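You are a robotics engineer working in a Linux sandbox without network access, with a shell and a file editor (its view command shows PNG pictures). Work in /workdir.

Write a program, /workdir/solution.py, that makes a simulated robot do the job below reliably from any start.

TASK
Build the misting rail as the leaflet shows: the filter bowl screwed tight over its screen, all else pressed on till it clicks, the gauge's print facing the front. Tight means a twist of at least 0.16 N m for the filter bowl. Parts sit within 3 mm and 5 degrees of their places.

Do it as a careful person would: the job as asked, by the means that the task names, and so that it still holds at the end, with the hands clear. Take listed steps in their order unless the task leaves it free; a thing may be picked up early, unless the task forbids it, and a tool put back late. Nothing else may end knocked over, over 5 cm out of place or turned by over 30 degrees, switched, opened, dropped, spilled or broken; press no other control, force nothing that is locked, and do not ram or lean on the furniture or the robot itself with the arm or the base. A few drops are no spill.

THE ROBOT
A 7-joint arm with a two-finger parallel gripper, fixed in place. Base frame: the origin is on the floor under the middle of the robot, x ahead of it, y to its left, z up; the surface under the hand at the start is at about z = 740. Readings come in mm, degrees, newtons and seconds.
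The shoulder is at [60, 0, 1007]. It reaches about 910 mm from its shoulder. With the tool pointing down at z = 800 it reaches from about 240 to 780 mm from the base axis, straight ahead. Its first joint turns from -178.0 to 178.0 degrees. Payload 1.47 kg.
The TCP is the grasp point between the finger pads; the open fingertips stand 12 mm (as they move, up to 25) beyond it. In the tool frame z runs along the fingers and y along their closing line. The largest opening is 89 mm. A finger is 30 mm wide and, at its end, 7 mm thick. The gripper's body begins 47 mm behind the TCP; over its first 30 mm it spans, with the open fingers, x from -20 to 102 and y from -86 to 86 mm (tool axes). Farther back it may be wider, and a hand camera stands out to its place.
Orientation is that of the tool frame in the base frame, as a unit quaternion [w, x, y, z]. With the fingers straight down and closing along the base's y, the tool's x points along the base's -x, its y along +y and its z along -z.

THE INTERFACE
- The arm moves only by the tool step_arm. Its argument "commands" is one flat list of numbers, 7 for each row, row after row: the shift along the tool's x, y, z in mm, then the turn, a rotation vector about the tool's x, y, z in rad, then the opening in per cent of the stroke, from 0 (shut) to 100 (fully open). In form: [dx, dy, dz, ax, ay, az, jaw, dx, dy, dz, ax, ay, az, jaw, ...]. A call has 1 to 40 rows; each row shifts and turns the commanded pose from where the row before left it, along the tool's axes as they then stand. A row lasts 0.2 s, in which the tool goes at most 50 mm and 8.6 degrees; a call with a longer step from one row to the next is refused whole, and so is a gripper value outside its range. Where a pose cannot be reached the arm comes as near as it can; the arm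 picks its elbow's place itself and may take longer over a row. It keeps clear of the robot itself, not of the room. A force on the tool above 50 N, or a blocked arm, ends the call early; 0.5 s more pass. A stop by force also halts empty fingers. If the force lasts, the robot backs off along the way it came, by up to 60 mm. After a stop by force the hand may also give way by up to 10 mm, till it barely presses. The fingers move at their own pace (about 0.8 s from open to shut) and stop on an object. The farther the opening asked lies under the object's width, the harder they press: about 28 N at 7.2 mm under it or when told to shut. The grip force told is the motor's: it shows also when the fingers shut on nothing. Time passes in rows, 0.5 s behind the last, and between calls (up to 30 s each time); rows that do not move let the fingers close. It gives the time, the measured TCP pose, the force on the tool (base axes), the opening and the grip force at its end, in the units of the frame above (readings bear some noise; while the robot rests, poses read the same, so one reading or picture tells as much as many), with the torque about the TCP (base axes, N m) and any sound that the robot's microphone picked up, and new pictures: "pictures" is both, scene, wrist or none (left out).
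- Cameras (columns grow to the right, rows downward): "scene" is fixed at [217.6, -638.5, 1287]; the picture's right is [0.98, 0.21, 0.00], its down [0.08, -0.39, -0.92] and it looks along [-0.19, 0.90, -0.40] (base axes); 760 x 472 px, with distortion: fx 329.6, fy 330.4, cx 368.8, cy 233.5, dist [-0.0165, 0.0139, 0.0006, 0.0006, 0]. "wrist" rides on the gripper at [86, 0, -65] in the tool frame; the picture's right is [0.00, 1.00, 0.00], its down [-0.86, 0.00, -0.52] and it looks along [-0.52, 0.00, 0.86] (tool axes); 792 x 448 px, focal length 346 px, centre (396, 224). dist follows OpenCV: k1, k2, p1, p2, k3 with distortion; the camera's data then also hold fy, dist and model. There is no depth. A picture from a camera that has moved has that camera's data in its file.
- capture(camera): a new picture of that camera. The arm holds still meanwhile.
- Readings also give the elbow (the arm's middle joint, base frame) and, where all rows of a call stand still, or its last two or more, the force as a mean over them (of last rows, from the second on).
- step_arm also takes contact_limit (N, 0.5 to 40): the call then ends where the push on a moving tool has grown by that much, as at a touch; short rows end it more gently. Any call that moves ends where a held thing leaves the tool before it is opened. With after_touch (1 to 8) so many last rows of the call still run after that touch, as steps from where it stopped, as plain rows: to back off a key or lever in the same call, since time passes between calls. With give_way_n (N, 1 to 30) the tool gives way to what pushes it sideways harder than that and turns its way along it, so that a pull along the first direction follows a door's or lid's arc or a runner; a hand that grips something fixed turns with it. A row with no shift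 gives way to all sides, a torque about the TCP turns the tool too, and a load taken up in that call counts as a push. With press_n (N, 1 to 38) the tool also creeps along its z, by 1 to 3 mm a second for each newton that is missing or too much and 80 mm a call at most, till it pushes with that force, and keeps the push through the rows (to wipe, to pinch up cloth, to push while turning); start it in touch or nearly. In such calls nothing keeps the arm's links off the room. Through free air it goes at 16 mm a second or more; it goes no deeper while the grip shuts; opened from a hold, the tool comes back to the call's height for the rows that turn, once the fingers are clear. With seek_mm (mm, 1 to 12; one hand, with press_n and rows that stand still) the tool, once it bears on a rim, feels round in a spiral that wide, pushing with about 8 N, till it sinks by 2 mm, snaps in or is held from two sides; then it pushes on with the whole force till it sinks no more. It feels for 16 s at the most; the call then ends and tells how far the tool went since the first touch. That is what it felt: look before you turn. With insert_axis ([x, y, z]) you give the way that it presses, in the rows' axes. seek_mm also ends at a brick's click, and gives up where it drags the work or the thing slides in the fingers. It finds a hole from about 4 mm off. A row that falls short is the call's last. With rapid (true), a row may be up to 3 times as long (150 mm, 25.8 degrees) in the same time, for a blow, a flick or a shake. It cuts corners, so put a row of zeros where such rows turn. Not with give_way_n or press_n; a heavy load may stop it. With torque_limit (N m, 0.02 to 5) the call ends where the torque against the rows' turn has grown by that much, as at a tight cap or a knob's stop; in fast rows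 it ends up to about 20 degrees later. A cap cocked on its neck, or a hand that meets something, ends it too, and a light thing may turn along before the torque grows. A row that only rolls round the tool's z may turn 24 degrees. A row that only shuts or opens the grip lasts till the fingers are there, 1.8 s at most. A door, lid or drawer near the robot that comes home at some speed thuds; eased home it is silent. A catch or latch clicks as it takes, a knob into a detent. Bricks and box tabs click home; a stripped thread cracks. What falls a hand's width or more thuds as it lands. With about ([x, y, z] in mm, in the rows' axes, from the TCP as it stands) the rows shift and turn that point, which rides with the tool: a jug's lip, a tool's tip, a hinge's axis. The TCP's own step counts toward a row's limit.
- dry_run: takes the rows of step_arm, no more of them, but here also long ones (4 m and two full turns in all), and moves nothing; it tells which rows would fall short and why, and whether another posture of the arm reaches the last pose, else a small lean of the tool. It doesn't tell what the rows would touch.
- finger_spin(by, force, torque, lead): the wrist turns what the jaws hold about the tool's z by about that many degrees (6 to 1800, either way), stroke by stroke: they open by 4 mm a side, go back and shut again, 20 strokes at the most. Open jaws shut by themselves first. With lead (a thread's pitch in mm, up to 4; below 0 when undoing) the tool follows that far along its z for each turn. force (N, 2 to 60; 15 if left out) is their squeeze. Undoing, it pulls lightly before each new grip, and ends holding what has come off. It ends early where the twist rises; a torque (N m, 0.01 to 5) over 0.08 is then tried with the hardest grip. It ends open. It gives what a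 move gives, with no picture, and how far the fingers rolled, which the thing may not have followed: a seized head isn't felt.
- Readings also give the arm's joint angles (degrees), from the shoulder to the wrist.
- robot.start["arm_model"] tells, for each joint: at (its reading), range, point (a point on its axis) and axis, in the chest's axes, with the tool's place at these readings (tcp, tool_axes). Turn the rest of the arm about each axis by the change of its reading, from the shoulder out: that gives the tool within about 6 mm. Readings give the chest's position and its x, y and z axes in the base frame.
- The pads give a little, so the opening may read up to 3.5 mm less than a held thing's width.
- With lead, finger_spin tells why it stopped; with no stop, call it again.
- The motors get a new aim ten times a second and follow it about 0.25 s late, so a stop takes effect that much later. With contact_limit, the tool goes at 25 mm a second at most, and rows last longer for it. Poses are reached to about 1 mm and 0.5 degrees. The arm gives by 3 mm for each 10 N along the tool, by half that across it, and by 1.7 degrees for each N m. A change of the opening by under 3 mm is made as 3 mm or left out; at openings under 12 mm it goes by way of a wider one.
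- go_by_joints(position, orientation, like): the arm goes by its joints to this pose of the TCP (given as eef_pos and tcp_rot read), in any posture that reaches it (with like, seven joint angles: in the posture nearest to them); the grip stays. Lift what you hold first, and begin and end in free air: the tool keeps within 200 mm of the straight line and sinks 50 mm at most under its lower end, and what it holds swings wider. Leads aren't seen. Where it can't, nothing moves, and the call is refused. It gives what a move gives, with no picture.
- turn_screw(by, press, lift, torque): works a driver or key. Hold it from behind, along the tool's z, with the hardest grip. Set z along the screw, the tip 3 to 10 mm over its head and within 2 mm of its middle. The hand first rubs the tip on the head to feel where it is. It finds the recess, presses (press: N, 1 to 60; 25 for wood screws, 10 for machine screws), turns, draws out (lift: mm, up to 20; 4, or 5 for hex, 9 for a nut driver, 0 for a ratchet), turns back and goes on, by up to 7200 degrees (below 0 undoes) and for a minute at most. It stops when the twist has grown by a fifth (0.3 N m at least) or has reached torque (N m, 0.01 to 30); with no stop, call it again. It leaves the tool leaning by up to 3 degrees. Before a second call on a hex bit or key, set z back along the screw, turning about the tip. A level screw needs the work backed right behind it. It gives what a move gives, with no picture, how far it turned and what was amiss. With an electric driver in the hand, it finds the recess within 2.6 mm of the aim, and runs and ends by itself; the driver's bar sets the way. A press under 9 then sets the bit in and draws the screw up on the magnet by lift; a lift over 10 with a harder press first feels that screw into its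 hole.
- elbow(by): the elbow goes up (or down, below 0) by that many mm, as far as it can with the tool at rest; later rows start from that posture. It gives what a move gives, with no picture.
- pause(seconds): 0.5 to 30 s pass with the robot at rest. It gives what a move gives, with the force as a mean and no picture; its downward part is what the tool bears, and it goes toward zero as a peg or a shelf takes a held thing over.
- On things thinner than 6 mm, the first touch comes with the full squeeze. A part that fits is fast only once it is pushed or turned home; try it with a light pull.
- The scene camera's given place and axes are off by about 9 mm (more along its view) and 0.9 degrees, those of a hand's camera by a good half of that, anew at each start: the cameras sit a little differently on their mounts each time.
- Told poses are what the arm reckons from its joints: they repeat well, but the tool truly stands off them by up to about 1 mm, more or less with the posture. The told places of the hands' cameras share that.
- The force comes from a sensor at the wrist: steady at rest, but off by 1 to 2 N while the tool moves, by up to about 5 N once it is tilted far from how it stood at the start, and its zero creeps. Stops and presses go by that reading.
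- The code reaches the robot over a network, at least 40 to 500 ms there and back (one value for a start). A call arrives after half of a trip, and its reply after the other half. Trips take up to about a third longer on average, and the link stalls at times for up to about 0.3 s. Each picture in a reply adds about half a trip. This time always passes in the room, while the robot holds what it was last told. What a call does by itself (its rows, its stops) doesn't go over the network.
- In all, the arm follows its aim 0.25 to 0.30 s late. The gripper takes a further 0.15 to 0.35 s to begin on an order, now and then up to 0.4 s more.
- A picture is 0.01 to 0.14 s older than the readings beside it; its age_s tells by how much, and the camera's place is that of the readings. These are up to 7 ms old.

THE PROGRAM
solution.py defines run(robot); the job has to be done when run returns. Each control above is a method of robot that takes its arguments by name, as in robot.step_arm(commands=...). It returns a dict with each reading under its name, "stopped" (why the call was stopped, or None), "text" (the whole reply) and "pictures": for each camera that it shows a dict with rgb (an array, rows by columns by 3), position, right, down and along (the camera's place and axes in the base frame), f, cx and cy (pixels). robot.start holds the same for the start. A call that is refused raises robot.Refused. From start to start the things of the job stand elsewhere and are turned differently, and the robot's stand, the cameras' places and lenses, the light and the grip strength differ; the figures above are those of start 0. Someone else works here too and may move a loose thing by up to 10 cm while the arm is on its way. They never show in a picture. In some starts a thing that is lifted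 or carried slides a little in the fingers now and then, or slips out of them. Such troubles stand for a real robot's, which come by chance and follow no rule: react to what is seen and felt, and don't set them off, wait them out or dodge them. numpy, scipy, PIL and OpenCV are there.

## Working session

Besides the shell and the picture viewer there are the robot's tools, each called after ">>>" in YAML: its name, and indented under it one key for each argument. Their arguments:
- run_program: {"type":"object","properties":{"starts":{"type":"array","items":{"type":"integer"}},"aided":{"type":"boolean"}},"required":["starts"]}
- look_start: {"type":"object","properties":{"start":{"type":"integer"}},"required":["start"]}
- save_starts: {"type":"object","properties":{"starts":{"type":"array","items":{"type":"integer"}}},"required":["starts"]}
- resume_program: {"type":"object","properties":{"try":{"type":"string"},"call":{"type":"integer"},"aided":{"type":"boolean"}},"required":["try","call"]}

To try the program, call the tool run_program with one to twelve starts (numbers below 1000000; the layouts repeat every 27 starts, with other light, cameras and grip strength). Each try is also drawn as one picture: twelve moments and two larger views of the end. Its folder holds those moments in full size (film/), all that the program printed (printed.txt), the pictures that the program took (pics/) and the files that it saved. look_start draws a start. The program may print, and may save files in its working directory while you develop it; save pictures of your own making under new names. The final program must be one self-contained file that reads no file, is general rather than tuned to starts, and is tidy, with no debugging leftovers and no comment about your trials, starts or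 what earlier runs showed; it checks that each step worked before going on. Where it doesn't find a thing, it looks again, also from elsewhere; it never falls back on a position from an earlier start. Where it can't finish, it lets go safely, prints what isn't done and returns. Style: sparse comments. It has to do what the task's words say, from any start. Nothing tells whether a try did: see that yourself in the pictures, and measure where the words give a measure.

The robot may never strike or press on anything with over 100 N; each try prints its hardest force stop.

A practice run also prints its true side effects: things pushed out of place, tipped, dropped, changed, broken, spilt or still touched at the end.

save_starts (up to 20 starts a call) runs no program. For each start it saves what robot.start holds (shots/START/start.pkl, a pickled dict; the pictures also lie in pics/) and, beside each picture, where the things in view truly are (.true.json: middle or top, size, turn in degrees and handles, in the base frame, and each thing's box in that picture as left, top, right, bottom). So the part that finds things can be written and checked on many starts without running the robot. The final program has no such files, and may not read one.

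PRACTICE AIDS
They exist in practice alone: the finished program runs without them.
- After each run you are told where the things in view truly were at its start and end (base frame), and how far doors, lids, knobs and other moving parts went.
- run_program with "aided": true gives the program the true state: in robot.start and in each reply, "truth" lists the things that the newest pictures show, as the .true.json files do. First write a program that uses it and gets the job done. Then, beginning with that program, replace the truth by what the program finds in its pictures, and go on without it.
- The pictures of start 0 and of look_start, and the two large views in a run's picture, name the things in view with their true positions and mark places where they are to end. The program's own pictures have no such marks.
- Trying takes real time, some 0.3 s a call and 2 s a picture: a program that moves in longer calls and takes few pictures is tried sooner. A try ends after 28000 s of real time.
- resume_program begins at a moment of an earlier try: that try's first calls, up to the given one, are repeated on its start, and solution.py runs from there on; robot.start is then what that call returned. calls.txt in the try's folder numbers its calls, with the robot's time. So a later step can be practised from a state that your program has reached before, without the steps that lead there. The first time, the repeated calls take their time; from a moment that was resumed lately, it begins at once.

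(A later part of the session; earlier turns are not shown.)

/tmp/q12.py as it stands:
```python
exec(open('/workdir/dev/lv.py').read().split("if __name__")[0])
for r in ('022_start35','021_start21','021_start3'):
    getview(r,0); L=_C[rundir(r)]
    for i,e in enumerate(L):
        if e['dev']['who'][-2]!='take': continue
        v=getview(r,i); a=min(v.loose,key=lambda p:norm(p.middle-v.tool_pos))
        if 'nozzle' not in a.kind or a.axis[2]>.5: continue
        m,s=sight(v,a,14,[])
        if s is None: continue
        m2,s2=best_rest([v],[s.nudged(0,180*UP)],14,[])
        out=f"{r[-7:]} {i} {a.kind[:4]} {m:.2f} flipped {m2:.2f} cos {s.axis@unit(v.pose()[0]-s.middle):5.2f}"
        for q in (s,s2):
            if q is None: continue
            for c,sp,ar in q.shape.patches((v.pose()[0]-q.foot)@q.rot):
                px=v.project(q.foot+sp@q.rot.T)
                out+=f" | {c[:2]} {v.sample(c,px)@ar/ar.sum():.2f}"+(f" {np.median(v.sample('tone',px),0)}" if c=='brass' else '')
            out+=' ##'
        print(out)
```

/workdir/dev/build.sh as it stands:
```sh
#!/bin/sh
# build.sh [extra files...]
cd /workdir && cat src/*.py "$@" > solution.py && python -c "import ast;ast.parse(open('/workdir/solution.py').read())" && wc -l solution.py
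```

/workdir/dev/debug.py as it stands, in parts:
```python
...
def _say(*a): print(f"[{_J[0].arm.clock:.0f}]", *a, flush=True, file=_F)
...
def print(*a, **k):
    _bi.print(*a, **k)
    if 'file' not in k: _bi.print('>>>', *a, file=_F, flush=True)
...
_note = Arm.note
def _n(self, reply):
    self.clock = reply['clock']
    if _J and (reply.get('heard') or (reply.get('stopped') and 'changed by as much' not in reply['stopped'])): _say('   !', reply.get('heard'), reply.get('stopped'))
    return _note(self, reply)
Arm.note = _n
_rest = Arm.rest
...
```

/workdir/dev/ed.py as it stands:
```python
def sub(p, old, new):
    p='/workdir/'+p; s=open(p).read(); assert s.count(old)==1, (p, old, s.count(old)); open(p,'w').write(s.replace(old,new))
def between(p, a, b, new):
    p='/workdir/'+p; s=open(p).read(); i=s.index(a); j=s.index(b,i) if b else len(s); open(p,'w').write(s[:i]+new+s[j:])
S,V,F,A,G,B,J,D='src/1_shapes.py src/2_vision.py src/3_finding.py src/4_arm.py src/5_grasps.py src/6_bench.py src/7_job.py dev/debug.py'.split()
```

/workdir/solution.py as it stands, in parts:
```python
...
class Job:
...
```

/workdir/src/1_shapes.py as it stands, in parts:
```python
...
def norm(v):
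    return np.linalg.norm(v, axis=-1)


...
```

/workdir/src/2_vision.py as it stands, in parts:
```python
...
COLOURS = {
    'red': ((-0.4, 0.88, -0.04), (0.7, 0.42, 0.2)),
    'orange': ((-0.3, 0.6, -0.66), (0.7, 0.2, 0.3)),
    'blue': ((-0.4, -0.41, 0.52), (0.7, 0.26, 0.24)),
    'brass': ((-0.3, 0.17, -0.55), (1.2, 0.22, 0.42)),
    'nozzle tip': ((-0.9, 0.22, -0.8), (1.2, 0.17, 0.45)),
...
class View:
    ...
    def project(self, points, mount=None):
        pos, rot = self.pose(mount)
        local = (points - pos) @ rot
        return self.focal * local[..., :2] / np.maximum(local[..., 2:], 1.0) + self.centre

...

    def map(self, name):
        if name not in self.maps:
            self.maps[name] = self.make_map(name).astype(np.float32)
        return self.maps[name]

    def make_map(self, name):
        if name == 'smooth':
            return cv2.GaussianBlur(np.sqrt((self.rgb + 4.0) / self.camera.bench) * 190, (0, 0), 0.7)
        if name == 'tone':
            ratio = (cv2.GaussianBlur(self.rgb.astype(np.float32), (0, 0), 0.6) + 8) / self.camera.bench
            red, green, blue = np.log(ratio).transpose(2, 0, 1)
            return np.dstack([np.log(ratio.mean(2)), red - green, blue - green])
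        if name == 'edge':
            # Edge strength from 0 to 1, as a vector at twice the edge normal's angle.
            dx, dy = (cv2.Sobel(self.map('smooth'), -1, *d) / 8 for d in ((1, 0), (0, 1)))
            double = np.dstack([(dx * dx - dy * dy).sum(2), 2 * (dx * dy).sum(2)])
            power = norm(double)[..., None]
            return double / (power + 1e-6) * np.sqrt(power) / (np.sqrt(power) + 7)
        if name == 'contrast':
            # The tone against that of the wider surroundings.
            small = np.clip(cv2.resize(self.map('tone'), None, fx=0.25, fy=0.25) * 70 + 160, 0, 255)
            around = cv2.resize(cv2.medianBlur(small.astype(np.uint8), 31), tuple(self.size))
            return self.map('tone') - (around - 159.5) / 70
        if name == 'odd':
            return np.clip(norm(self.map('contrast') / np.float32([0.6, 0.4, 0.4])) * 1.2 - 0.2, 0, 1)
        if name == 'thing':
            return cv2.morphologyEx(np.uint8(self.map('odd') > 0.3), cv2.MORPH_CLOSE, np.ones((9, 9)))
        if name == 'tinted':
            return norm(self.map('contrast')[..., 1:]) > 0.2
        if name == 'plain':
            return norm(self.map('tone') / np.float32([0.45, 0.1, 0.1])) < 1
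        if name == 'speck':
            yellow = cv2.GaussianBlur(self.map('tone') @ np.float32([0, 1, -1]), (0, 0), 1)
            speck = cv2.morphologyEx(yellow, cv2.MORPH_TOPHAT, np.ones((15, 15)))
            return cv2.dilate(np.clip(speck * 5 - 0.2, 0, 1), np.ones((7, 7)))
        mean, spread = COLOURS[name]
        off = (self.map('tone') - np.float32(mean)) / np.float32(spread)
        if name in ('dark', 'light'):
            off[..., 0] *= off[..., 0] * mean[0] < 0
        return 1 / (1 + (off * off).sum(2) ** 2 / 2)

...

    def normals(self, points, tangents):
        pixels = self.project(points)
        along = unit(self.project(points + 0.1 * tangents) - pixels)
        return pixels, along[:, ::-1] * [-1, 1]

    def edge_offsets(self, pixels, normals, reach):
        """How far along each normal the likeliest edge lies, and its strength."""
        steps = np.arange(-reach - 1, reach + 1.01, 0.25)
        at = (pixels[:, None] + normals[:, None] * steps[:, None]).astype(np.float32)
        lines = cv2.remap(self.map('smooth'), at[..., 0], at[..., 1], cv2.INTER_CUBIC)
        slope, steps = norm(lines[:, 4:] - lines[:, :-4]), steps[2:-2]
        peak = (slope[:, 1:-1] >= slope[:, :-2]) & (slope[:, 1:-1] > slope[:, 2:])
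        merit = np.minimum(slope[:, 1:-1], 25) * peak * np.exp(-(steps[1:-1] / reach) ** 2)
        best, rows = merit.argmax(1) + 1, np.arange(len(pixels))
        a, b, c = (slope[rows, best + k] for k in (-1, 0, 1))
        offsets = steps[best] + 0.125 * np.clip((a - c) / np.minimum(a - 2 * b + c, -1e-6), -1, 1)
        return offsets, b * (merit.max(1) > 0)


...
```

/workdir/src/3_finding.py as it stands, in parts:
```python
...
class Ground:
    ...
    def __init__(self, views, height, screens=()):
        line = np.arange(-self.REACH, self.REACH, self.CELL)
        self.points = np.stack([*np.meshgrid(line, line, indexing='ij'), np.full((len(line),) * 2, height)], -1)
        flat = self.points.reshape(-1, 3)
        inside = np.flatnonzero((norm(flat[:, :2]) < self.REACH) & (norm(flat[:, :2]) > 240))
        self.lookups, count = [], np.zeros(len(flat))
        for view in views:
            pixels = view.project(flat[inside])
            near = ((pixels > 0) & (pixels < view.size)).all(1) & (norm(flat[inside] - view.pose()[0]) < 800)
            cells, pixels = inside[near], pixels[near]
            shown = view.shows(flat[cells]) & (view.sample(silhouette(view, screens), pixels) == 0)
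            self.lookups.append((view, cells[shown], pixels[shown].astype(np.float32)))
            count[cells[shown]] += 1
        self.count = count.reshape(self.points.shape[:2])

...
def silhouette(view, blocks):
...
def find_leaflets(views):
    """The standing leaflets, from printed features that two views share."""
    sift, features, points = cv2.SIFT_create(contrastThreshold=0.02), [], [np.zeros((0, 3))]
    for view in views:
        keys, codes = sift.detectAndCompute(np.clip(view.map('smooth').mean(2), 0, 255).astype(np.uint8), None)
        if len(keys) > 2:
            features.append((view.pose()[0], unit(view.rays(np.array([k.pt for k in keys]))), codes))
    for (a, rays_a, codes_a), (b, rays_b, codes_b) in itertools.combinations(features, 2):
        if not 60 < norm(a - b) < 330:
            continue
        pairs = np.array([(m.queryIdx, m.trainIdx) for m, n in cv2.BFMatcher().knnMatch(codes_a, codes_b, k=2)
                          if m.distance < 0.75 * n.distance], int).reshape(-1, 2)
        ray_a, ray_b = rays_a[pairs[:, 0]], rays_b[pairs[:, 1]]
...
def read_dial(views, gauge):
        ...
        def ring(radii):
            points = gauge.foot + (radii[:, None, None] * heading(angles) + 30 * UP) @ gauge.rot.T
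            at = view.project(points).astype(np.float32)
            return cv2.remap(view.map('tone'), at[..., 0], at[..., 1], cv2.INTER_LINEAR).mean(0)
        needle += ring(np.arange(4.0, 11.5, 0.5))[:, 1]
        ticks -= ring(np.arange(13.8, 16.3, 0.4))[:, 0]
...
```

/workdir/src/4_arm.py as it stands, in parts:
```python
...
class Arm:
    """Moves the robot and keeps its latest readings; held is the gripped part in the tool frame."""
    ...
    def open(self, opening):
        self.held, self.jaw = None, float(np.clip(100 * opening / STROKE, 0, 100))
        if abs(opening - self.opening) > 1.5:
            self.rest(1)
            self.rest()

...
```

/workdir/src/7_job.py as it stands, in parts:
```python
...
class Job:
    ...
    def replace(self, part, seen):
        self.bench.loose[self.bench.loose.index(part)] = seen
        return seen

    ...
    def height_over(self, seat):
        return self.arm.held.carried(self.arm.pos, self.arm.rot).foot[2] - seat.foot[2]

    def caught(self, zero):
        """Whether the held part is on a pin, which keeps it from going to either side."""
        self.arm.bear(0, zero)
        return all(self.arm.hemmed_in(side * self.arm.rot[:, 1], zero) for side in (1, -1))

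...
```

```bash
cd /workdir && (python dev/t3.py 13 21 24 27 28 > /tmp/a.txt & python dev/t3.py 29 31 36 37 46 > /tmp/b.txt; wait; cat /tmp/a.txt /tmp/b.txt | cut -c1-260)
cat > dev/x1.py <<'E'

_hi = Arm.hemmed_in
def _h(self, way, zero):
    p = self.pos; fs = []
    _nd = self.nudge
    def nd(s): _nd(s); fs.append(round(float((zero - self.force) @ way), 1))
    self.nudge = nd; r = _hi(self, way, zero); del self.nudge
    _say('   hemmed', r, fs); return r
Arm.hemmed_in = _h
_sd0 = Job.seat_held
def _sd1(self, seat, clear):
    z = _sd0(self, seat, clear); _say('  height', round(self.height_over(seat), 1)); self.caught(z); return z
Job.seat_held = _sd1
_ph0 = Job.press_home
Job.press_home = lambda self, zero, force, depth: _ph0(self, zero, 8 if force == 30 else force, depth)
E
dev/build.sh dev/debug.py dev/x1.py
```

```text
== 13   filter bo 0.57 e1.5/0 | blue nozz 0.53 e0.1/0 | short ris 0.51 e0.8/0 | short ris 0.47 e0.3/0 MISSING [] [1.4 2.1 0.5 7.8]
== 21   filter bo 0.53 e0.5/1 | short ris 0.52 e0.4/0 | short ris 0.50 e0.9/0 MISSING [] [1.4 1.2 0.5 7.8]
== 24   filter bo 0.55 e3.7/0 | orange no 0.55 e0.5/0 | blue nozz 0.44 e1.0/1 | FALSE filter bowl 0.39 [486. 799. 767.] MISSING [] [1.2 1.2 0.4 8.2]
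== 27   short ris 0.59 e0.9/0 | blue nozz 0.56 e1.1/1 | filter bo 0.56 e1.2/0 | FALSE filter bowl 0.37 [378.  64. 759.] | FALSE filter bowl 0.36 [ 59. 558. 767.] MISSING [] [1.6 1.3 0.4 9. ]
== 28   blue nozz 0.53 e2.3/1 | filter bo 0.52 e2.1/0 | blue nozz 0.50 e2.9/0 | FALSE filter bowl 0.37 [430. 854. 767.] MISSING [] [1.3 1.2 0.4 9.3]
== 29   blue nozz 0.60 e0.8/1 | short ris 0.60 e1.2/0 | filter bo 0.53 e0.4/0 | FALSE filter screen 0.44 [-362.  346.  757.] | FALSE filter bowl 0.40 [-291.  485.  759.] | FALSE filter bowl 0.37 [626. 694. 759.] | FALSE filter bowl 0.37 [-253.  337.  767.] MIS
== 31   short ris 0.57 e0.9/0 | filter bo 0.50 e1.5/0 | blue nozz 0.49 e1.2/2 MISSING [] [1.7 2.  0.4 8.4]
== 36   filter bo 0.54 e2.2/1 | orange no 0.53 e1.7/1 | blue nozz 0.51 e0.8/1 | FALSE filter bowl 0.37 [530. 758. 767.] MISSING [] [1.6 0.9 0.4 9.5]
== 37   filter bo 0.56 e1.2/1 | short ris 0.56 e0.9/0 | short ris 0.56 e0.9/0 | FALSE filter screen 0.37 [539. 712. 757.] MISSING [] [ 1.4  1.1  0.4 10.2]
== 46   filter bo 0.54 e0.1/0 | short ris 0.53 e1.0/0 | short ris 0.50 e0.8/0 MISSING [] [1.5 1.5 0.4 7.8]
2035 solution.py
```

>>> run_program:
  starts: [35,21]
  aided: true

```text
start 35: the program ran to its end; ended at 748 s after 362 calls; force stops 0; side effects: none; picture: runs/023_start35/film.png
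truly, at the start (base frame, mm): mist manifold middle [271.0, 536.0, 768.0], turned 177.0 degrees; filter screen middle [-46.0, 526.0, 757.0], turned -94.0 degrees; filter bowl middle [-9.0, 656.0, 759.0], turned 101.0 degrees; valve wheel middle [87.0, 637.0, 753.0], turned 78.0 degrees; pressure gauge middle [-12.0, 388.0, 755.0], turned 14.0 degrees; long riser middle [179.0, 371.0, 808.0], turned -4.0 degrees; blue nozzle middle [482.0, 433.0, 750.0], turned -97.0 degrees; short riser middle [311.0, 362.0, 788.0], turned -4.0 degrees; orange nozzle middle [524.0, 617.0, 750.0], turned -156.0 degrees; short riser middle [267.0, 365.0, 788.0], turned -4.0 degrees; orange nozzle middle [469.0, 374.0, 750.0], turned 78.0 degrees; long riser middle [223.0, 368.0, 808.0], turned -4.0 degrees; blue nozzle middle [544.0, 478.0, 750.0], turned -108.0 degrees; peg strip middle [245.0, 366.0, 753.0], turned -4.0 degrees; blue seedling pot middle [-210.0, 428.0, 787.0], turned 99.0 degrees; pink seedling pot middle [-225.0, 528.0, 787.0], turned 81.0 degrees
truly, at the end (base frame, mm): mist manifold middle [271.0, 535.0, 768.0], turned 176.0 degrees; filter screen middle [403.0, 526.0, 801.0], turned -137.0 degrees; filter bowl middle [403.0, 527.0, 804.0], turned -133.0 degrees; valve wheel middle [348.0, 530.0, 789.0], turned 92.0 degrees; pressure gauge middle [293.0, 534.0, 791.0], turned 176.0 degrees; long riser middle [179.0, 371.0, 808.0], turned -4.0 degrees; blue nozzle middle [482.0, 433.0, 750.0], turned -97.0 degrees; short riser middle [203.0, 490.0, 748.0], turned 86.0 degrees; orange nozzle middle [524.0, 617.0, 750.0], turned -156.0 degrees; short riser middle [202.0, 540.0, 810.0], turned 3.0 degrees; orange nozzle middle [469.0, 374.0, 750.0], turned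 78.0 degrees; long riser middle [223.0, 368.0, 808.0], turned -4.0 degrees; blue nozzle middle [544.0, 478.0, 750.0], turned -108.0 degrees
Setback: the short riser left the fingers.
Setback: there is no way to take the short riser.
Setback: there is no way to take the short riser.
Setback: there is no way to take the short riser.
Setback: there is no way to take the short riser.
Setback: there is no way to take the short riser.
Setback: there is no way to take the short riser.
Setback: there is no way to take the short riser.
Not fitted: short riser, long riser, long riser, orange nozzle, orange nozzle, blue nozzle, blue nozzle

start 21: the program ran to its end; ended at 1510 s after 857 calls; force stops 0; side effects: none; picture: runs/023_start21/film.png
truly, at the start (base frame, mm): mist manifold middle [622.0, 329.0, 768.0], turned -90.0 degrees; filter screen middle [654.0, 550.0, 757.0], turned -155.0 degrees; filter bowl middle [718.0, 559.0, 759.0], turned -9.0 degrees; valve wheel middle [478.0, 489.0, 753.0], turned 112.0 degrees; pressure gauge middle [493.0, 562.0, 755.0], turned -139.0 degrees; long riser middle [526.0, 415.0, 808.0], turned -99.0 degrees; blue nozzle middle [701.0, 214.0, 750.0], turned 149.0 degrees; short riser middle [506.0, 285.0, 788.0], turned -99.0 degrees; orange nozzle middle [412.0, 151.0, 750.0], turned -101.0 degrees; short riser middle [512.0, 328.0, 788.0], turned -99.0 degrees; orange nozzle middle [443.0, 49.0, 750.0], turned -135.0 degrees; long riser middle [519.0, 372.0, 808.0], turned -99.0 degrees; blue nozzle middle [449.0, 316.0, 750.0], turned -106.0 degrees; peg strip middle [516.0, 350.0, 753.0], turned -99.0 degrees
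truly, at the end (base frame, mm): mist manifold middle [605.0, 304.0, 768.0], turned -89.0 degrees; filter screen middle [603.0, 436.0, 801.0], turned -76.0 degrees; filter bowl middle [604.0, 436.0, 804.0], turned 159.0 degrees; valve wheel middle [604.0, 381.0, 789.0], turned 82.0 degrees; pressure gauge middle [605.0, 326.0, 791.0], turned -90.0 degrees; long riser middle [607.0, 150.0, 830.0], turned -126.0 degrees; blue nozzle middle [607.0, 150.0, 885.0], turned -83.0 degrees; short riser middle [606.0, 234.0, 810.0], turned -109.0 degrees; orange nozzle middle [606.0, 192.0, 845.0], turned -90.0 degrees; short riser middle [606.0, 192.0, 810.0], turned -89.0 degrees; orange nozzle middle [606.0, 234.0, 845.0], turned -146.0 degrees; long riser middle [605.0, 276.0, 830.0], turned -106.0 degrees; blue nozzle middle [605.0, 276.0, 885.0], turned 121.0 degrees
The misting rail is built.
```

```bash
cd /workdir; sed -n '/plan (short riser@.265/,$p' runs/023_start35/log.txt | cut -c1-200 | head -30; grep -h "hemmed\|height\|press_on_top\|bear 36\|snap\|TRUTH\|>>>" runs/023_start21/log.txt | cut -c1-110 | sed 's/^\[[0-9]*\] *//' | tr '\n' ';' | sed 's/;TRUTH/\nTRUTH/g'
```

```text
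TRUTH #22 filter screen d(tool) [-0.3 -0.7  0.7] dz -0.8 tilt 0 (thought 0) lean 30
TRUTH #23 filter screen d(tool) [-1.1 -0.7 -0.9] dz 0.2 tilt 0 (thought 0) lean 30
TRUTH #24 filter screen d(tool) [-0.6  0.1 -0.2] dz -0.1 tilt 0 (thought 0) lean 30;height -0.1;hemmed True [0.6, 3.3, 0.2];hemmed True [1.0, 3.2, 0.7]
TRUTH #26 long riser d(tool) [-0.8 -1.   0.2] dz -0.2 tilt 0 (thought 0) lean 0
TRUTH #30 filter bowl d(tool) [ 0.6 -0.7  0.9] dz -1.0 tilt 90 (thought 90) lean 90
TRUTH #32 filter bowl d(tool) [ 2.6 -0.   1.7] dz -2.8 tilt 0 (thought 0) lean -30
TRUTH #34 filter bowl d(tool) [-0.6  0.2  0.6] dz -0.6 tilt 0 (thought 0) lean 0
TRUTH #35 filter bowl d(tool) [-0.8  0.1  0.7] dz -0.7 tilt 0 (thought 0) lean 0
TRUTH #36 filter bowl d(tool) [ 0.4  0.9 -0. ] dz 0.0 tilt 0 (thought 0) lean 0;hemmed True [3.3, -0.7];hemmed True [4.9, 0.6];height 6.2;hemmed True [2.9, -0.8];hemmed True [4.9, 0.6]
TRUTH #38 valve wheel d(tool) [-1.5 -0.3  0.1] dz -0.1 tilt 0 (thought 0) lean 0;height 1.6;hemmed True [0.7, 2.1, 4.7, 0.3];hemmed True [1.3, 4.3, 1.6];! snap None;bear 36: moved [ 0.2  0.3 -1.3] F [-2.3 -2.1 10.6] 4s;press_on_top  -> True  
TRUTH #42 pressure gauge d(tool) [-0.7 -0.9  0. ] dz -0.2 tilt 0 (thought 0) lean 15;height 1.5;hemmed True [0.4, 2.0, 4.9, -0.2];hemmed True [2.2, 5.0, 1.2];! snap None;bear 36: moved [ 0.9  0.3 -0.7] F [-2.5 -1.7 18.2] 7s;press_on_top  -> True  
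TRUTH #44 short riser d(tool) [ 0.9 -0.1 -0.1] dz 0.1 tilt 0 (thought 0) lean 0;height 1.0;hemmed True [2.1, 4.0, 0.5];hemmed True [1.1, 3.2, -0.1];! snap None;bear 36: moved [ 3.3  1.5 -1.3] F [-2.5 -1.2 17.1] 7s;press_on_top  -> True  
TRUTH #46 short riser d(tool) [-0.8  0.1  0.1] dz -0.3 tilt 1 (thought 0) lean 15;height 1.2;hemmed True [0.8, 2.9, -0.2];hemmed True [1.5, 4.0, 0.6];! snap None;bear 36: moved [ 2.1  2.1 -1.6] F [-3.5 -1.2 17.4] 7s;press_on_top  -> True  
TRUTH #48 long riser d(tool) [ 0.4 -0.2  0.2] dz -0.2 tilt 0 (thought 0) lean 0;height 1.1;hemmed True [1.1, 2.0, 2.9, -1.0];hemmed False [1.6, 1.7, 2.4, -1.0];! snap None;bear 36: moved [ 2.5  1.3 -1.5] F [-0.8 -0.6 13.7] 5s;press_on_top  -> True  
TRUTH #50 long riser d(tool) [-0.1  0.5  0.5] dz -0.5 tilt 0 (thought 0) lean -0;height 1.2;hemmed False [1.8, 2.3, 2.4, -1.1];! snap None;bear 36: moved [ 3.1  0.7 -1.7] F [-2.3 -0.3 17.3] 7s;press_on_top  -> True  
TRUTH #52 orange nozzle d(tool) [-1.6  0.4 -3.1] dz -0.8 tilt 3 (thought 0) lean 75;hemmed True [2.7, 1.7];hemmed True [-0.8, 1.8, 3.7, 0.6];height 8.5;hemmed True [1.9, 3.2, 1.7];hemmed True [-0.8, 2.0, 3.8, 0.1];bear 36: moved [ 3.3  2.4 -2.5] F [-2.4 -0.8 35.9] 15s;! snap None;press_on_top  -> True  
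TRUTH #54 orange nozzle d(tool) [-0.6 -0.9 -0.8] dz -0.6 tilt 0 (thought 0) lean 90;hemmed True [2.4, 3.4, 0.5];hemmed True [2.7, 0.8];height 8.9;hemmed True [2.5, 4.5, 0.8];hemmed True [1.1, 3.4, 0.4];! snap None;bear 36: moved [ 1.3  0.  -5.8] F [-2.5 -1.  33.8] 15s;press_on_top  -> True  
TRUTH #56 blue nozzle d(tool) [-0.9  0.1  0. ] dz -0.9 tilt 0 (thought 0) lean 75;hemmed True [3.0, 1.4];hemmed True [0.9, 2.8, -1.6];height 9.1;hemmed True [3.7, 2.2];hemmed True [0.2, 2.3, 5.8, -0.5];! snap None;bear 36: moved [ 1.   0.4 -5.8] F [-3.6 -1.2 26.4] 12s;press_on_top  -> True  
TRUTH #58 blue nozzle d(tool) [ 0.4 -0.2 -1.2] dz 1.2 tilt 91 (thought 90) lean -90
TRUTH #60 blue nozzle d(tool) [-1.  -0.2  0.2] dz -1.0 tilt 0 (thought 0) lean 75;hemmed True [1.8, 4.0, 1.5];hemmed True [3.3, 1.3];height 9.6;hemmed True [1.3, 3.3, 1.4];hemmed True [2.6, 1.2];! snap None;bear 36: moved [ 0.7  0.4 -6.4] F [-3.6 -0.8 33.7] 15s;press_on_top  -> True  ;>>> The misting rail is built.;
```

```bash
cd /workdir && grep -n "short riser" runs/023_start35/log.txt | head -3;  sed -n '/plan (short riser@.26/,$p' runs/023_start35/log.txt | cut -c1-200 | head -30; tail -22 runs/023_start35/log.txt | cut -c1-200; tail -30 runs/023_start35/calls.txt | tr '\n' ';'; python dev/lv.py 023_start35 f -3 -2 -1
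```

```text
110:[566] plan (short riser@[310.2 362.9 755. ] short riser@[201.8 541.3 776. ] ()) -> (hold(0,w16,c1.9) . . None)  
111:[573] sight  -> (0.59 short riser@[311.  362.9 755. ]) #35 
114:>>> Setback: the short riser left the fingers.
[595] plan (short riser@[266.2 365.9 755. ] short riser@[201.8 541.3 776. ] ()) -> (hold(-15,w16,c1.9) . . None)  
[601] sight  -> (0.63 short riser@[267.6 365.7 755. ]) #36 
[613]   shut 15.9
[620]   TRUTH #37 short riser d(tool) [-1.3 -0.2  0.2] dz 0.1 tilt 1 (thought 0) lean -15
[620]   held #37 m0.52 dmid(tool) [-0.2 -0.2 -0.2] tip -0.0
[620] sight_support  -> ([ 0.5 -0.4  0. ] .)  
[629]   feel True left [-0.3  0.5  6.7] F [-0.   0.4 -0.2]
[631]   bear 5: moved [ 0.   0.4 -0.2] F [-0.4 -1.   4.5] 2s
[631]   height 1.1
[632]   bear 0: moved [-0.1 -0.9  0.2] F [-0.4  1.6  0.4] 1s
[635]    hemmed True [2.7, 1.6]
[641]    hemmed True [-0.2, 2.0, 3.3, -0.6]
[641] caught  -> True z 777.4 
[641]   press from depth allowance 6.0
[644]   bear 8: moved [ 0.3  0.7 -0.3] F [-0.6 -1.5  7.6] 3s
[645]   LANDED short riser lean -15 err x 0.3 y -0.0 z 1.3
[645]   bear 0.5: moved [0. 0. 0.] F [-0.4  1.2  0.1] 0s
[653]   shut 0.0
[663]   feel True left [-0.1 -0.6  7.4] F [ 0.  -0.2  0.1]
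[663]   press from depth allowance 10.0
[671]    ! snap None
[671]   bear 36: moved [ 1.2  3.7 -1.5] F [-1.7 -4.7 19.7] 7s
[675] press_on_top  -> True  
[692] adopt  -> None [] 3s
>>> Setback: there is no way to take the short riser.
>>> Setback: there is no way to take the short riser.
>>> Setback: there is no way to take the short riser.
>>> Setback: there is no way to take the short riser.
>>> Setback: there is no way to take the short riser.
>>> Setback: there is no way to take the short riser.
[641] caught  -> True z 777.4 
[641]   press from depth allowance 6.0
[644]   bear 8: moved [ 0.3  0.7 -0.3] F [-0.6 -1.5  7.6] 3s
[645]   LANDED short riser lean -15 err x 0.3 y -0.0 z 1.3
[645]   bear 0.5: moved [0. 0. 0.] F [-0.4  1.2  0.1] 0s
[653]   shut 0.0
[663]   feel True left [-0.1 -0.6  7.4] F [ 0.  -0.2  0.1]
[663]   press from depth allowance 10.0
[671]    ! snap None
[671]   bear 36: moved [ 1.2  3.7 -1.5] F [-1.7 -4.7 19.7] 7s
[675] press_on_top  -> True  
[692] adopt  -> None [] 3s
>>> Setback: there is no way to take the short riser.
>>> Setback: there is no way to take the short riser.
>>> Setback: there is no way to take the short riser.
>>> Setback: there is no way to take the short riser.
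>>> Setback: there is no way to take the short riser.
>>> Setback: there is no way to take the short riser.
>>> Setback: there is no way to take the short riser.
[748]   feel False left [ -0.   -1.  -36.7] F [ 0.2 -0.2 -0.3]
>>> Not fitted: short riser, long riser, long riser, orange nozzle, orange nozzle, blue nozzle, blue nozzle
[748] END done 5 cpu 43
333 674.7 s step_arm;334 676.7 s step_arm;335 678.0 s step_arm;336 679.3 s go_by_joints;337 680.6 s step_arm;338 684.0 s go_by_joints;339 685.3 s step_arm;340 690.8 s go_by_joints;341 692.0 s step_arm;342 698.9 s step_arm;343 702.1 s step_arm;344 703.4 s step_arm;345 706.6 s step_arm;346 709.9 s step_arm;347 711.1 s step_arm;348 714.2 s step_arm;349 717.5 s step_arm;350 718.7 s step_arm;351 721.8 s step_arm;352 725.0 s step_arm;353 726.3 s step_arm;354 729.5 s step_arm;355 732.7 s step_arm;356 734.0 s step_arm;357 737.2 s step_arm;358 740.8 s step_arm;359 742.0 s step_arm;360 745.2 s step_arm;361 746.6 s step_arm;362 747.9 s step_arm;
```

View /workdir/pics/m.png

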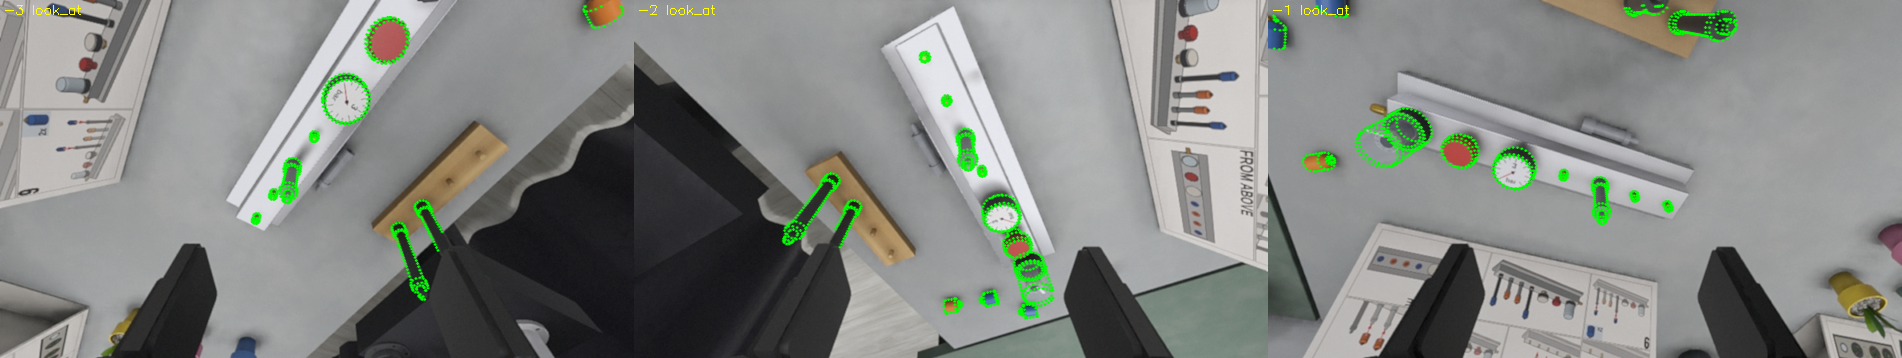

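```bash
cd /workdir && sed -n '110,116p' runs/023_start35/log.txt | cut -c1-250; python - <<'E'
exec(open('/workdir/dev/ed.py').read())
sub(D,"    return _note(self, reply)\n","""    if _J and self.held and reply['gripper_width'] < self.held_width - 6:
        _say('  LOST', self.held.kind, 'from', self.pos, 'at', np.array(reply['eef_pos']), [f.name for f in _tb.extract_stack()[-8:-1]], reply['text'][-300:].replace('\\n', ' | '))
    return _note(self, reply)
""")
E
dev/build.sh dev/debug.py; cat > dev/sum.py <<'E'
import sys,re,glob
import numpy as np
for d in sorted(glob.glob(f'/workdir/runs/{sys.argv[1]}_start*'),key=lambda d:int(d.split('start')[1])):
    L=open(d+'/log.txt').read().splitlines(); print('==',d.split('/')[-1],L[-1], 'refusals',sum('refusal' in l for l in L),'setdowns',sum('set_down' in l[:20] for l in L))
    for i,l in enumerate(L):
        show='>>> S' in l or 'LOST' in l or 'press_on_top ' in l[:25] or 'Error' in l or ('caught' in l and 'False' in l) or 'plan_slide' in l or (' ! ' in l and 'snap None' not in l and 'torque asked' not in l and 'click None' not in l)
        m=re.search(r'TRUTH.*d\(tool\) \[(.*)\] dz .* tilt (\d+) \(thought (\d+)',l)
        if m and (np.linalg.norm(np.array(m[1].split(),float))>2.8 or abs(int(m[2])-int(m[3]))>3): show=True; l+=L[i+1][6:]
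        m=re.search(r'held #.*dmid\(tool\) \[(.*)\] tip (.*)',l)
        if m and (np.linalg.norm(np.array(m[1].split(),float))>2.8 or abs(float(m[2]))>3): show=True
        if show: print('  ',l[:int(sys.argv[2]) if len(sys.argv)>2 else 170])
E
```

```text
[566] plan (short riser@[310.2 362.9 755. ] short riser@[201.8 541.3 776. ] ()) -> (hold(0,w16,c1.9) . . None)  
[573] sight  -> (0.59 short riser@[311.  362.9 755. ]) #35 
[584]   shut 15.9
[589]    ! None the held thing left the tool; the commanded pose is now the measured one
>>> Setback: the short riser left the fingers.
[595]   feel False left [-0.1  0.2 -1.5] F [ 0.1 -0.4 -0.5]
[595] plan (short riser@[266.2 365.9 755. ] short riser@[201.8 541.3 776. ] ()) -> (hold(-15,w16,c1.9) . . None)  
2022 solution.py
```

>>> run_program:
  starts: [0,1,2,4,5,6,7,8]
  aided: true

```text
start 0: the simulator could not run this start; take another

start 1: the simulator could not run this start; take another

start 2: the simulator could not run this start; take another

start 4: the simulator could not run this start; take another

start 5: the simulator could not run this start; take another

start 6: the program did not end by itself; ended at 64 s after 32 calls; force stops 0; side effects: none; picture: runs/024_start6/film.png
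truly, at the start (base frame, mm): mist manifold middle [659.0, 234.0, 768.0], turned -93.0 degrees; filter screen middle [568.0, 485.0, 757.0], turned -139.0 degrees; filter bowl middle [658.0, 497.0, 759.0], turned 10.0 degrees; valve wheel middle [550.0, 160.0, 753.0], turned -105.0 degrees; pressure gauge middle [492.0, 424.0, 755.0], turned -136.0 degrees; long riser middle [458.0, 281.0, 808.0], turned -90.0 degrees; blue nozzle middle [573.0, -16.0, 750.0], turned 76.0 degrees; short riser middle [458.0, 149.0, 788.0], turned -90.0 degrees; orange nozzle middle [525.0, 73.0, 750.0], turned 60.0 degrees; short riser middle [458.0, 193.0, 788.0], turned -90.0 degrees; orange nozzle middle [437.0, -43.0, 750.0], turned -174.0 degrees; long riser middle [458.0, 237.0, 808.0], turned -90.0 degrees; blue nozzle middle [478.0, 58.0, 750.0], turned 155.0 degrees; peg strip middle [458.0, 215.0, 753.0], turned -90.0 degrees; misting rail leaflet middle [845.0, 216.0, 873.0], turned -84.0 degrees
truly, at the end (base frame, mm): mist manifold middle [659.0, 234.0, 768.0], turned -93.0 degrees; filter screen middle [568.0, 485.0, 757.0], turned -139.0 degrees; filter bowl middle [658.0, 497.0, 759.0], turned 10.0 degrees; valve wheel middle [550.0, 160.0, 753.0], turned -105.0 degrees; pressure gauge middle [492.0, 424.0, 755.0], turned -136.0 degrees; long riser middle [458.0, 281.0, 808.0], turned -90.0 degrees; blue nozzle middle [573.0, -16.0, 750.0], turned 76.0 degrees; short riser middle [458.0, 149.0, 788.0], turned -90.0 degrees; orange nozzle middle [525.0, 73.0, 750.0], turned 60.0 degrees; short riser middle [458.0, 193.0, 788.0], turned -90.0 degrees; orange nozzle middle [437.0, -43.0, 750.0], turned -174.0 degrees; long riser middle [458.0, 237.0, 808.0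], turned -90.0 degrees; blue nozzle middle [478.0, 58.0, 750.0], turned 155.0 degrees; misting rail leaflet middle [845.0, 216.0, 873.0], turned -84.0 degrees; peg strip middle [458.0, 215.0, 753.0], turned -90.0 degrees

start 7: the simulator could not run this start; take another

start 8: the program did not end by itself; ended at 69 s after 33 calls; force stops 0; side effects: none; picture: runs/024_start8/film.png
truly, at the start (base frame, mm): mist manifold middle [271.0, 536.0, 768.0], turned 177.0 degrees; filter screen middle [-46.0, 526.0, 757.0], turned -94.0 degrees; filter bowl middle [-9.0, 656.0, 759.0], turned 101.0 degrees; valve wheel middle [87.0, 637.0, 753.0], turned 78.0 degrees; pressure gauge middle [-12.0, 388.0, 755.0], turned 14.0 degrees; long riser middle [179.0, 371.0, 808.0], turned -4.0 degrees; blue nozzle middle [482.0, 433.0, 750.0], turned -97.0 degrees; short riser middle [311.0, 362.0, 788.0], turned -4.0 degrees; orange nozzle middle [524.0, 617.0, 750.0], turned -156.0 degrees; short riser middle [267.0, 365.0, 788.0], turned -4.0 degrees; orange nozzle middle [469.0, 374.0, 750.0], turned 78.0 degrees; long riser middle [223.0, 368.0, 808.0], turned -4.0 degrees; blue nozzle middle [544.0, 478.0, 750.0], turned -108.0 degrees; peg strip middle [245.0, 366.0, 753.0], turned -4.0 degrees; blue seedling pot middle [-210.0, 428.0, 787.0], turned 99.0 degrees; pink seedling pot middle [-225.0, 528.0, 787.0], turned 81.0 degrees
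truly, at the end (base frame, mm): mist manifold middle [271.0, 536.0, 768.0], turned 177.0 degrees; filter screen middle [-46.0, 526.0, 757.0], turned -94.0 degrees; filter bowl middle [-9.0, 656.0, 759.0], turned 101.0 degrees; valve wheel middle [87.0, 637.0, 753.0], turned 78.0 degrees; pressure gauge middle [-12.0, 388.0, 755.0], turned 14.0 degrees; long riser middle [179.0, 371.0, 808.0], turned -4.0 degrees; blue nozzle middle [482.0, 433.0, 750.0], turned -97.0 degrees; short riser middle [311.0, 362.0, 788.0], turned -4.0 degrees; orange nozzle middle [524.0, 617.0, 750.0], turned -156.0 degrees; orange nozzle middle [469.0, 374.0, 750.0], turned 78.0 degrees; long riser middle [223.0, 368.0, 808.0], turned -4.0 degrees; blue nozzle middle [544.0, 478.0, 750.0], turned -108.0 degrees; peg strip middle [245.0, 366.0, 753.0], turned -4.0 degrees; misting rail leaflet middle [264.0, 804.0, 873.0], turned -1.0 degrees
```

```bash
cd /workdir; free -m; cat /sys/fs/cgroup/memory.max /sys/fs/cgroup/memory.peak /sys/fs/cgroup/memory.events 2>/dev/null; nproc; df -h /workdir /tmp | cat; du -sh runs; ls runs | tail -9; for s in 6 8; do ls runs/024_start$s; cat runs/024_start$s/printed.txt runs/024_start$s/log.txt; done; ps aux --sort=-rss | head -5 | cut -c1-200
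```

```text
               total        used        free      shared  buff/cache   available
Mem:            3984         304        3752          13         102        3679
Swap:              0           0           0
2
Filesystem      Size  Used Avail Use% Mounted on
/dev/vda        252G  3.3G   78G   4% /
/dev/vda        252G  3.3G   78G   4% /
1.7G	runs
023_start35
024_start0
024_start1
024_start2
024_start4
024_start5
024_start6
024_start7
024_start8
calls.txt
film
film.png
log.txt
pics
printed.txt
solution.py
calls.txt
film
film.png
log.txt
pics
printed.txt
solution.py
USER       PID %CPU %MEM    VSZ   RSS TTY      STAT START   TIME COMMAND
root         1  0.3  0.3  68972 14320 ?        S<Ll 15:16   1:00 /process_api --firecracker-init --addr 0.0.0.0:2024 --max-ws-buffer-size 32768 --block-local-connections --log-vsock-port 5002 --contro
agent     6828  0.0  0.1   7112  4240 ?        R    19:31   0:00 ps aux --sort=-rss
agent     6830  0.0  0.0   7696  3400 ?        S    19:31   0:00 cut -c1-200
```

```bash
cd /workdir && grep -n "\.map(\|\.sample(" src/*.py | cut -c1-170 && python - <<'E'
exec(open('/workdir/dev/ed.py').read())
between(V,"    def map(self, name):","    def normals(self",'''    def map(self, name):
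        if name not in self.maps:
            self.maps[name] = self.make_map(name).astype(np.float16)
        return self.maps[name]

    def make_map(self, name):
        rgb, bench = self.rgb.astype(np.float32), np.float32(self.camera.bench)
        if name == 'smooth':
            return cv2.GaussianBlur(np.sqrt((rgb + 4) / bench) * 190, (0, 0), 0.7)
        if name == 'tone':
            ratio = (cv2.GaussianBlur(rgb, (0, 0), 0.6) + 8) / bench
            red, green, blue = np.log(ratio).transpose(2, 0, 1)
            return np.dstack([np.log(ratio.mean(2)), red - green, blue - green])
        if name == 'edge':
            # Edge strength from 0 to 1, as a vector at twice the edge normal's angle.
            dx, dy = (cv2.Sobel(np.float32(self.map('smooth')), -1, *d) / 8 for d in ((1, 0), (0, 1)))
            double = np.dstack([(dx * dx - dy * dy).sum(2), 2 * (dx * dy).sum(2)])
            power = norm(double)[..., None]
            return double / (power + 1e-6) * np.sqrt(power) / (np.sqrt(power) + 7)
        if name == 'thing':
            return cv2.morphologyEx(np.uint8(self.map('odd') > 0.3), cv2.MORPH_CLOSE, np.ones((9, 9)))
        tone = np.float32(self.map('tone'))
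        if name == 'plain':
            return norm(tone / np.float32([0.45, 0.1, 0.1])) < 1
        if name == 'speck':
            yellow = cv2.GaussianBlur(tone[..., 1] - tone[..., 2], (0, 0), 1)
            speck = cv2.morphologyEx(yellow, cv2.MORPH_TOPHAT, np.ones((15, 15)))
            return cv2.dilate(np.clip(speck * 5 - 0.2, 0, 1), np.ones((7, 7)))
        # The rest go by the tone against that of the wider surroundings.
        small = np.uint8(np.clip(cv2.resize(tone, None, fx=0.25, fy=0.25) * 70 + 160, 0, 255))
        contrast = tone - (np.float32(cv2.resize(cv2.medianBlur(small, 31), tuple(self.size))) - 159.5) / 70
        if name == 'tinted':
            return norm(contrast[..., 1:]) > 0.2
        return np.clip(norm(contrast / np.float32([0.6, 0.4, 0.4])) * 1.2 - 0.2, 0, 1)

    def pick(self, image, pixels):
        at = np.clip(np.rint(pixels), 0, self.size - 1).astype(int)
        return np.float32(image[at[..., 1], at[..., 0]])

    def sample(self, name, pixels):
        """A map's values at the pixels, or how like a colour they are."""
        if name not in COLOURS:
            return self.pick(self.map(name), pixels)
        mean, spread = np.float32(COLOURS[name])
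        off = (self.sample('tone', pixels) - mean) / spread
        if name in ('dark', 'light'):
            off[..., 0] *= off[..., 0] * mean[0] < 0
        return 1 / (1 + (off * off).sum(-1) ** 2 / 2)

    def interpolate(self, name, grid):
        """A map's values at a grid of places between the pixels."""
        left, top = np.clip(grid.min((0, 1)) - 3, 0, self.size - 2).astype(int)
        right, bottom = np.clip(grid.max((0, 1)) + 4, 2, self.size).astype(int)
        patch, at = np.float32(self.map(name)[top:bottom, left:right]), np.float32(grid - [left, top])
        return cv2.remap(patch, at[..., 0], at[..., 1], cv2.INTER_CUBIC, borderMode=cv2.BORDER_REPLICATE)

''')
sub(V,"""        at = (pixels[:, None] + normals[:, None] * steps[:, None]).astype(np.float32)
        lines = cv2.remap(self.map('smooth'), at[..., 0], at[..., 1], cv2.INTER_CUBIC)
""","""        lines = self.interpolate('smooth', pixels[:, None] + normals[:, None] * steps[:, None])
""")
sub(F,"""            at = view.project(points).astype(np.float32)
            return cv2.remap(view.map('tone'), at[..., 0], at[..., 1], cv2.INTER_LINEAR).mean(0)
""","""            return view.interpolate('tone', view.project(points)).mean(0)
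""")
sub(F,"view.sample(silhouette(view, screens), pixels)","view.pick(silhouette(view, screens), pixels)")
sub(F,"self.lookups.append((view, cells[shown], pixels[shown].astype(np.float32)))","self.lookups.append((view, np.int32(cells[shown]), np.int16(np.rint(pixels[shown]))))")
sub(F,"np.clip(view.map('smooth').mean(2), 0, 255).astype(np.uint8)","np.uint8(np.clip(view.map('smooth').mean(2), 0, 255))")
E
python /tmp/mem.py; python /tmp/q12.py | cut -c1-36 | paste - - - - | head -3; python dev/t3.py 13 24 28 | cut -c1-250
```

```text
src/2_vision.py:107:            dx, dy = (cv2.Sobel(self.map('smooth'), -1, *d) / 8 for d in ((1, 0), (0, 1)))
src/2_vision.py:113:            small = np.clip(cv2.resize(self.map('tone'), None, fx=0.25, fy=0.25) * 70 + 160, 0, 255)
src/2_vision.py:115:            return self.map('tone') - (around - 159.5) / 70
src/2_vision.py:117:            return np.clip(norm(self.map('contrast') / np.float32([0.6, 0.4, 0.4])) * 1.2 - 0.2, 0, 1)
src/2_vision.py:119:            return cv2.morphologyEx(np.uint8(self.map('odd') > 0.3), cv2.MORPH_CLOSE, np.ones((9, 9)))
src/2_vision.py:121:            return norm(self.map('contrast')[..., 1:]) > 0.2
src/2_vision.py:123:            return norm(self.map('tone') / np.float32([0.45, 0.1, 0.1])) < 1
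src/2_vision.py:125:            yellow = cv2.GaussianBlur(self.map('tone') @ np.float32([0, 1, -1]), (0, 0), 1)
src/2_vision.py:129:        off = (self.map('tone') - np.float32(mean)) / np.float32(spread)
src/2_vision.py:136:        return (self.map(name) if isinstance(name, str) else name)[at[..., 1], at[..., 0]]
src/2_vision.py:147:        lines = cv2.remap(self.map('smooth'), at[..., 0], at[..., 1], cv2.INTER_CUBIC)
src/2_vision.py:201:        edges = (view.sample('edge', pixels + shifts[:, None]) * double).sum(2)
src/2_vision.py:203:        colours = sum(view.sample(c, at + shifts[:, None]) @ weight for c, at, weight in patches) / total
src/2_vision.py:204:        brass = 0.8 + 0.4 * view.sample('nozzle tip', view.project(tip) + shifts) if pointed else 1
src/3_finding.py:22:            shown = view.shows(flat[cells]) & (view.sample(silhouette(view, screens), pixels) == 0)
src/3_finding.py:30:            total[cells] += view.sample(name, pixels)
src/3_finding.py:59:        grey = view.sample('smooth', view.project(points)).mean(2)
src/3_finding.py:71:        keys, codes = sift.detectAndCompute(np.clip(view.map('smooth').mean(2), 0, 255).astype(np.uint8), None)
src/3_finding.py:130:            total += shown * view.sample('speck', view.project(spots))
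src/3_finding.py:272:                odd[shown] += view.sample('thing', view.project(points[shown]))
src/3_finding.py:296:            return cv2.remap(view.map('tone'), at[..., 0], at[..., 1], cv2.INTER_LINEAR).mean(0)
import peak 93 now 94
views peak 130 now 123
balance peak 134 now 123
leaflets peak 226 now 201
rail peak 235 now 220
align peak 249 now 230
adopt peak 323 now 314
[]
chart peak 353 now 347
134 ['smooth', 'tone', 'odd', 'speck', 'edge', 'tinted', 'plain', 'thing'] 11.094608068466187
del peak 353 now 346
plan peak 353 now 347
plan peak 353 now 347
start35 41 oran 0.70 flipped 0.55 co	start35 45 oran 0.67 flipped 0.41 co	start35 47 oran 0.56 flipped 0.35 co	start35 48 oran 0.65 flipped 0.42 co
start35 56 oran 0.65 flipped 0.38 co	start35 58 oran 0.65 flipped 0.53 co	start21 63 oran 0.74 flipped 0.61 co	start21 65 oran 0.75 flipped 0.61 co
start21 67 blue 0.77 flipped 0.59 co	start21 69 blue 0.70 flipped 0.41 co	start21 89 blue 0.64 flipped 0.53 co	start21 97 blue 0.78 flipped 0.61 co
== 13   filter bo 0.57 e1.4/0 | blue nozz 0.53 e0.1/0 | short ris 0.51 e0.8/0 | short ris 0.46 e0.3/0 MISSING [] [1.2 1.  0.5 7.7]
== 24   orange no 0.55 e0.5/0 | filter bo 0.55 e4.0/0 | blue nozz 0.44 e1.1/1 | FALSE filter bowl 0.39 [486. 799. 767.] MISSING [] [1.3 1.1 0.4 8.3]
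== 28   blue nozz 0.53 e2.3/1 | filter bo 0.52 e2.2/0 | blue nozz 0.50 e2.9/0 | FALSE filter bowl 0.38 [359. 175. 759.] | FALSE filter bowl 0.37 [430. 854. 767.] MISSING [] [1.  0.9 0.4 7.6]
```

```bash
cd /workdir && dev/build.sh dev/debug.py; rm -rf runs/00* runs/024*; (while true; do free -m | awk 'NR==2{print $3}'; sleep 10; done > /tmp/memlog 2>&1 &) 
```

```text
2031 solution.py
```

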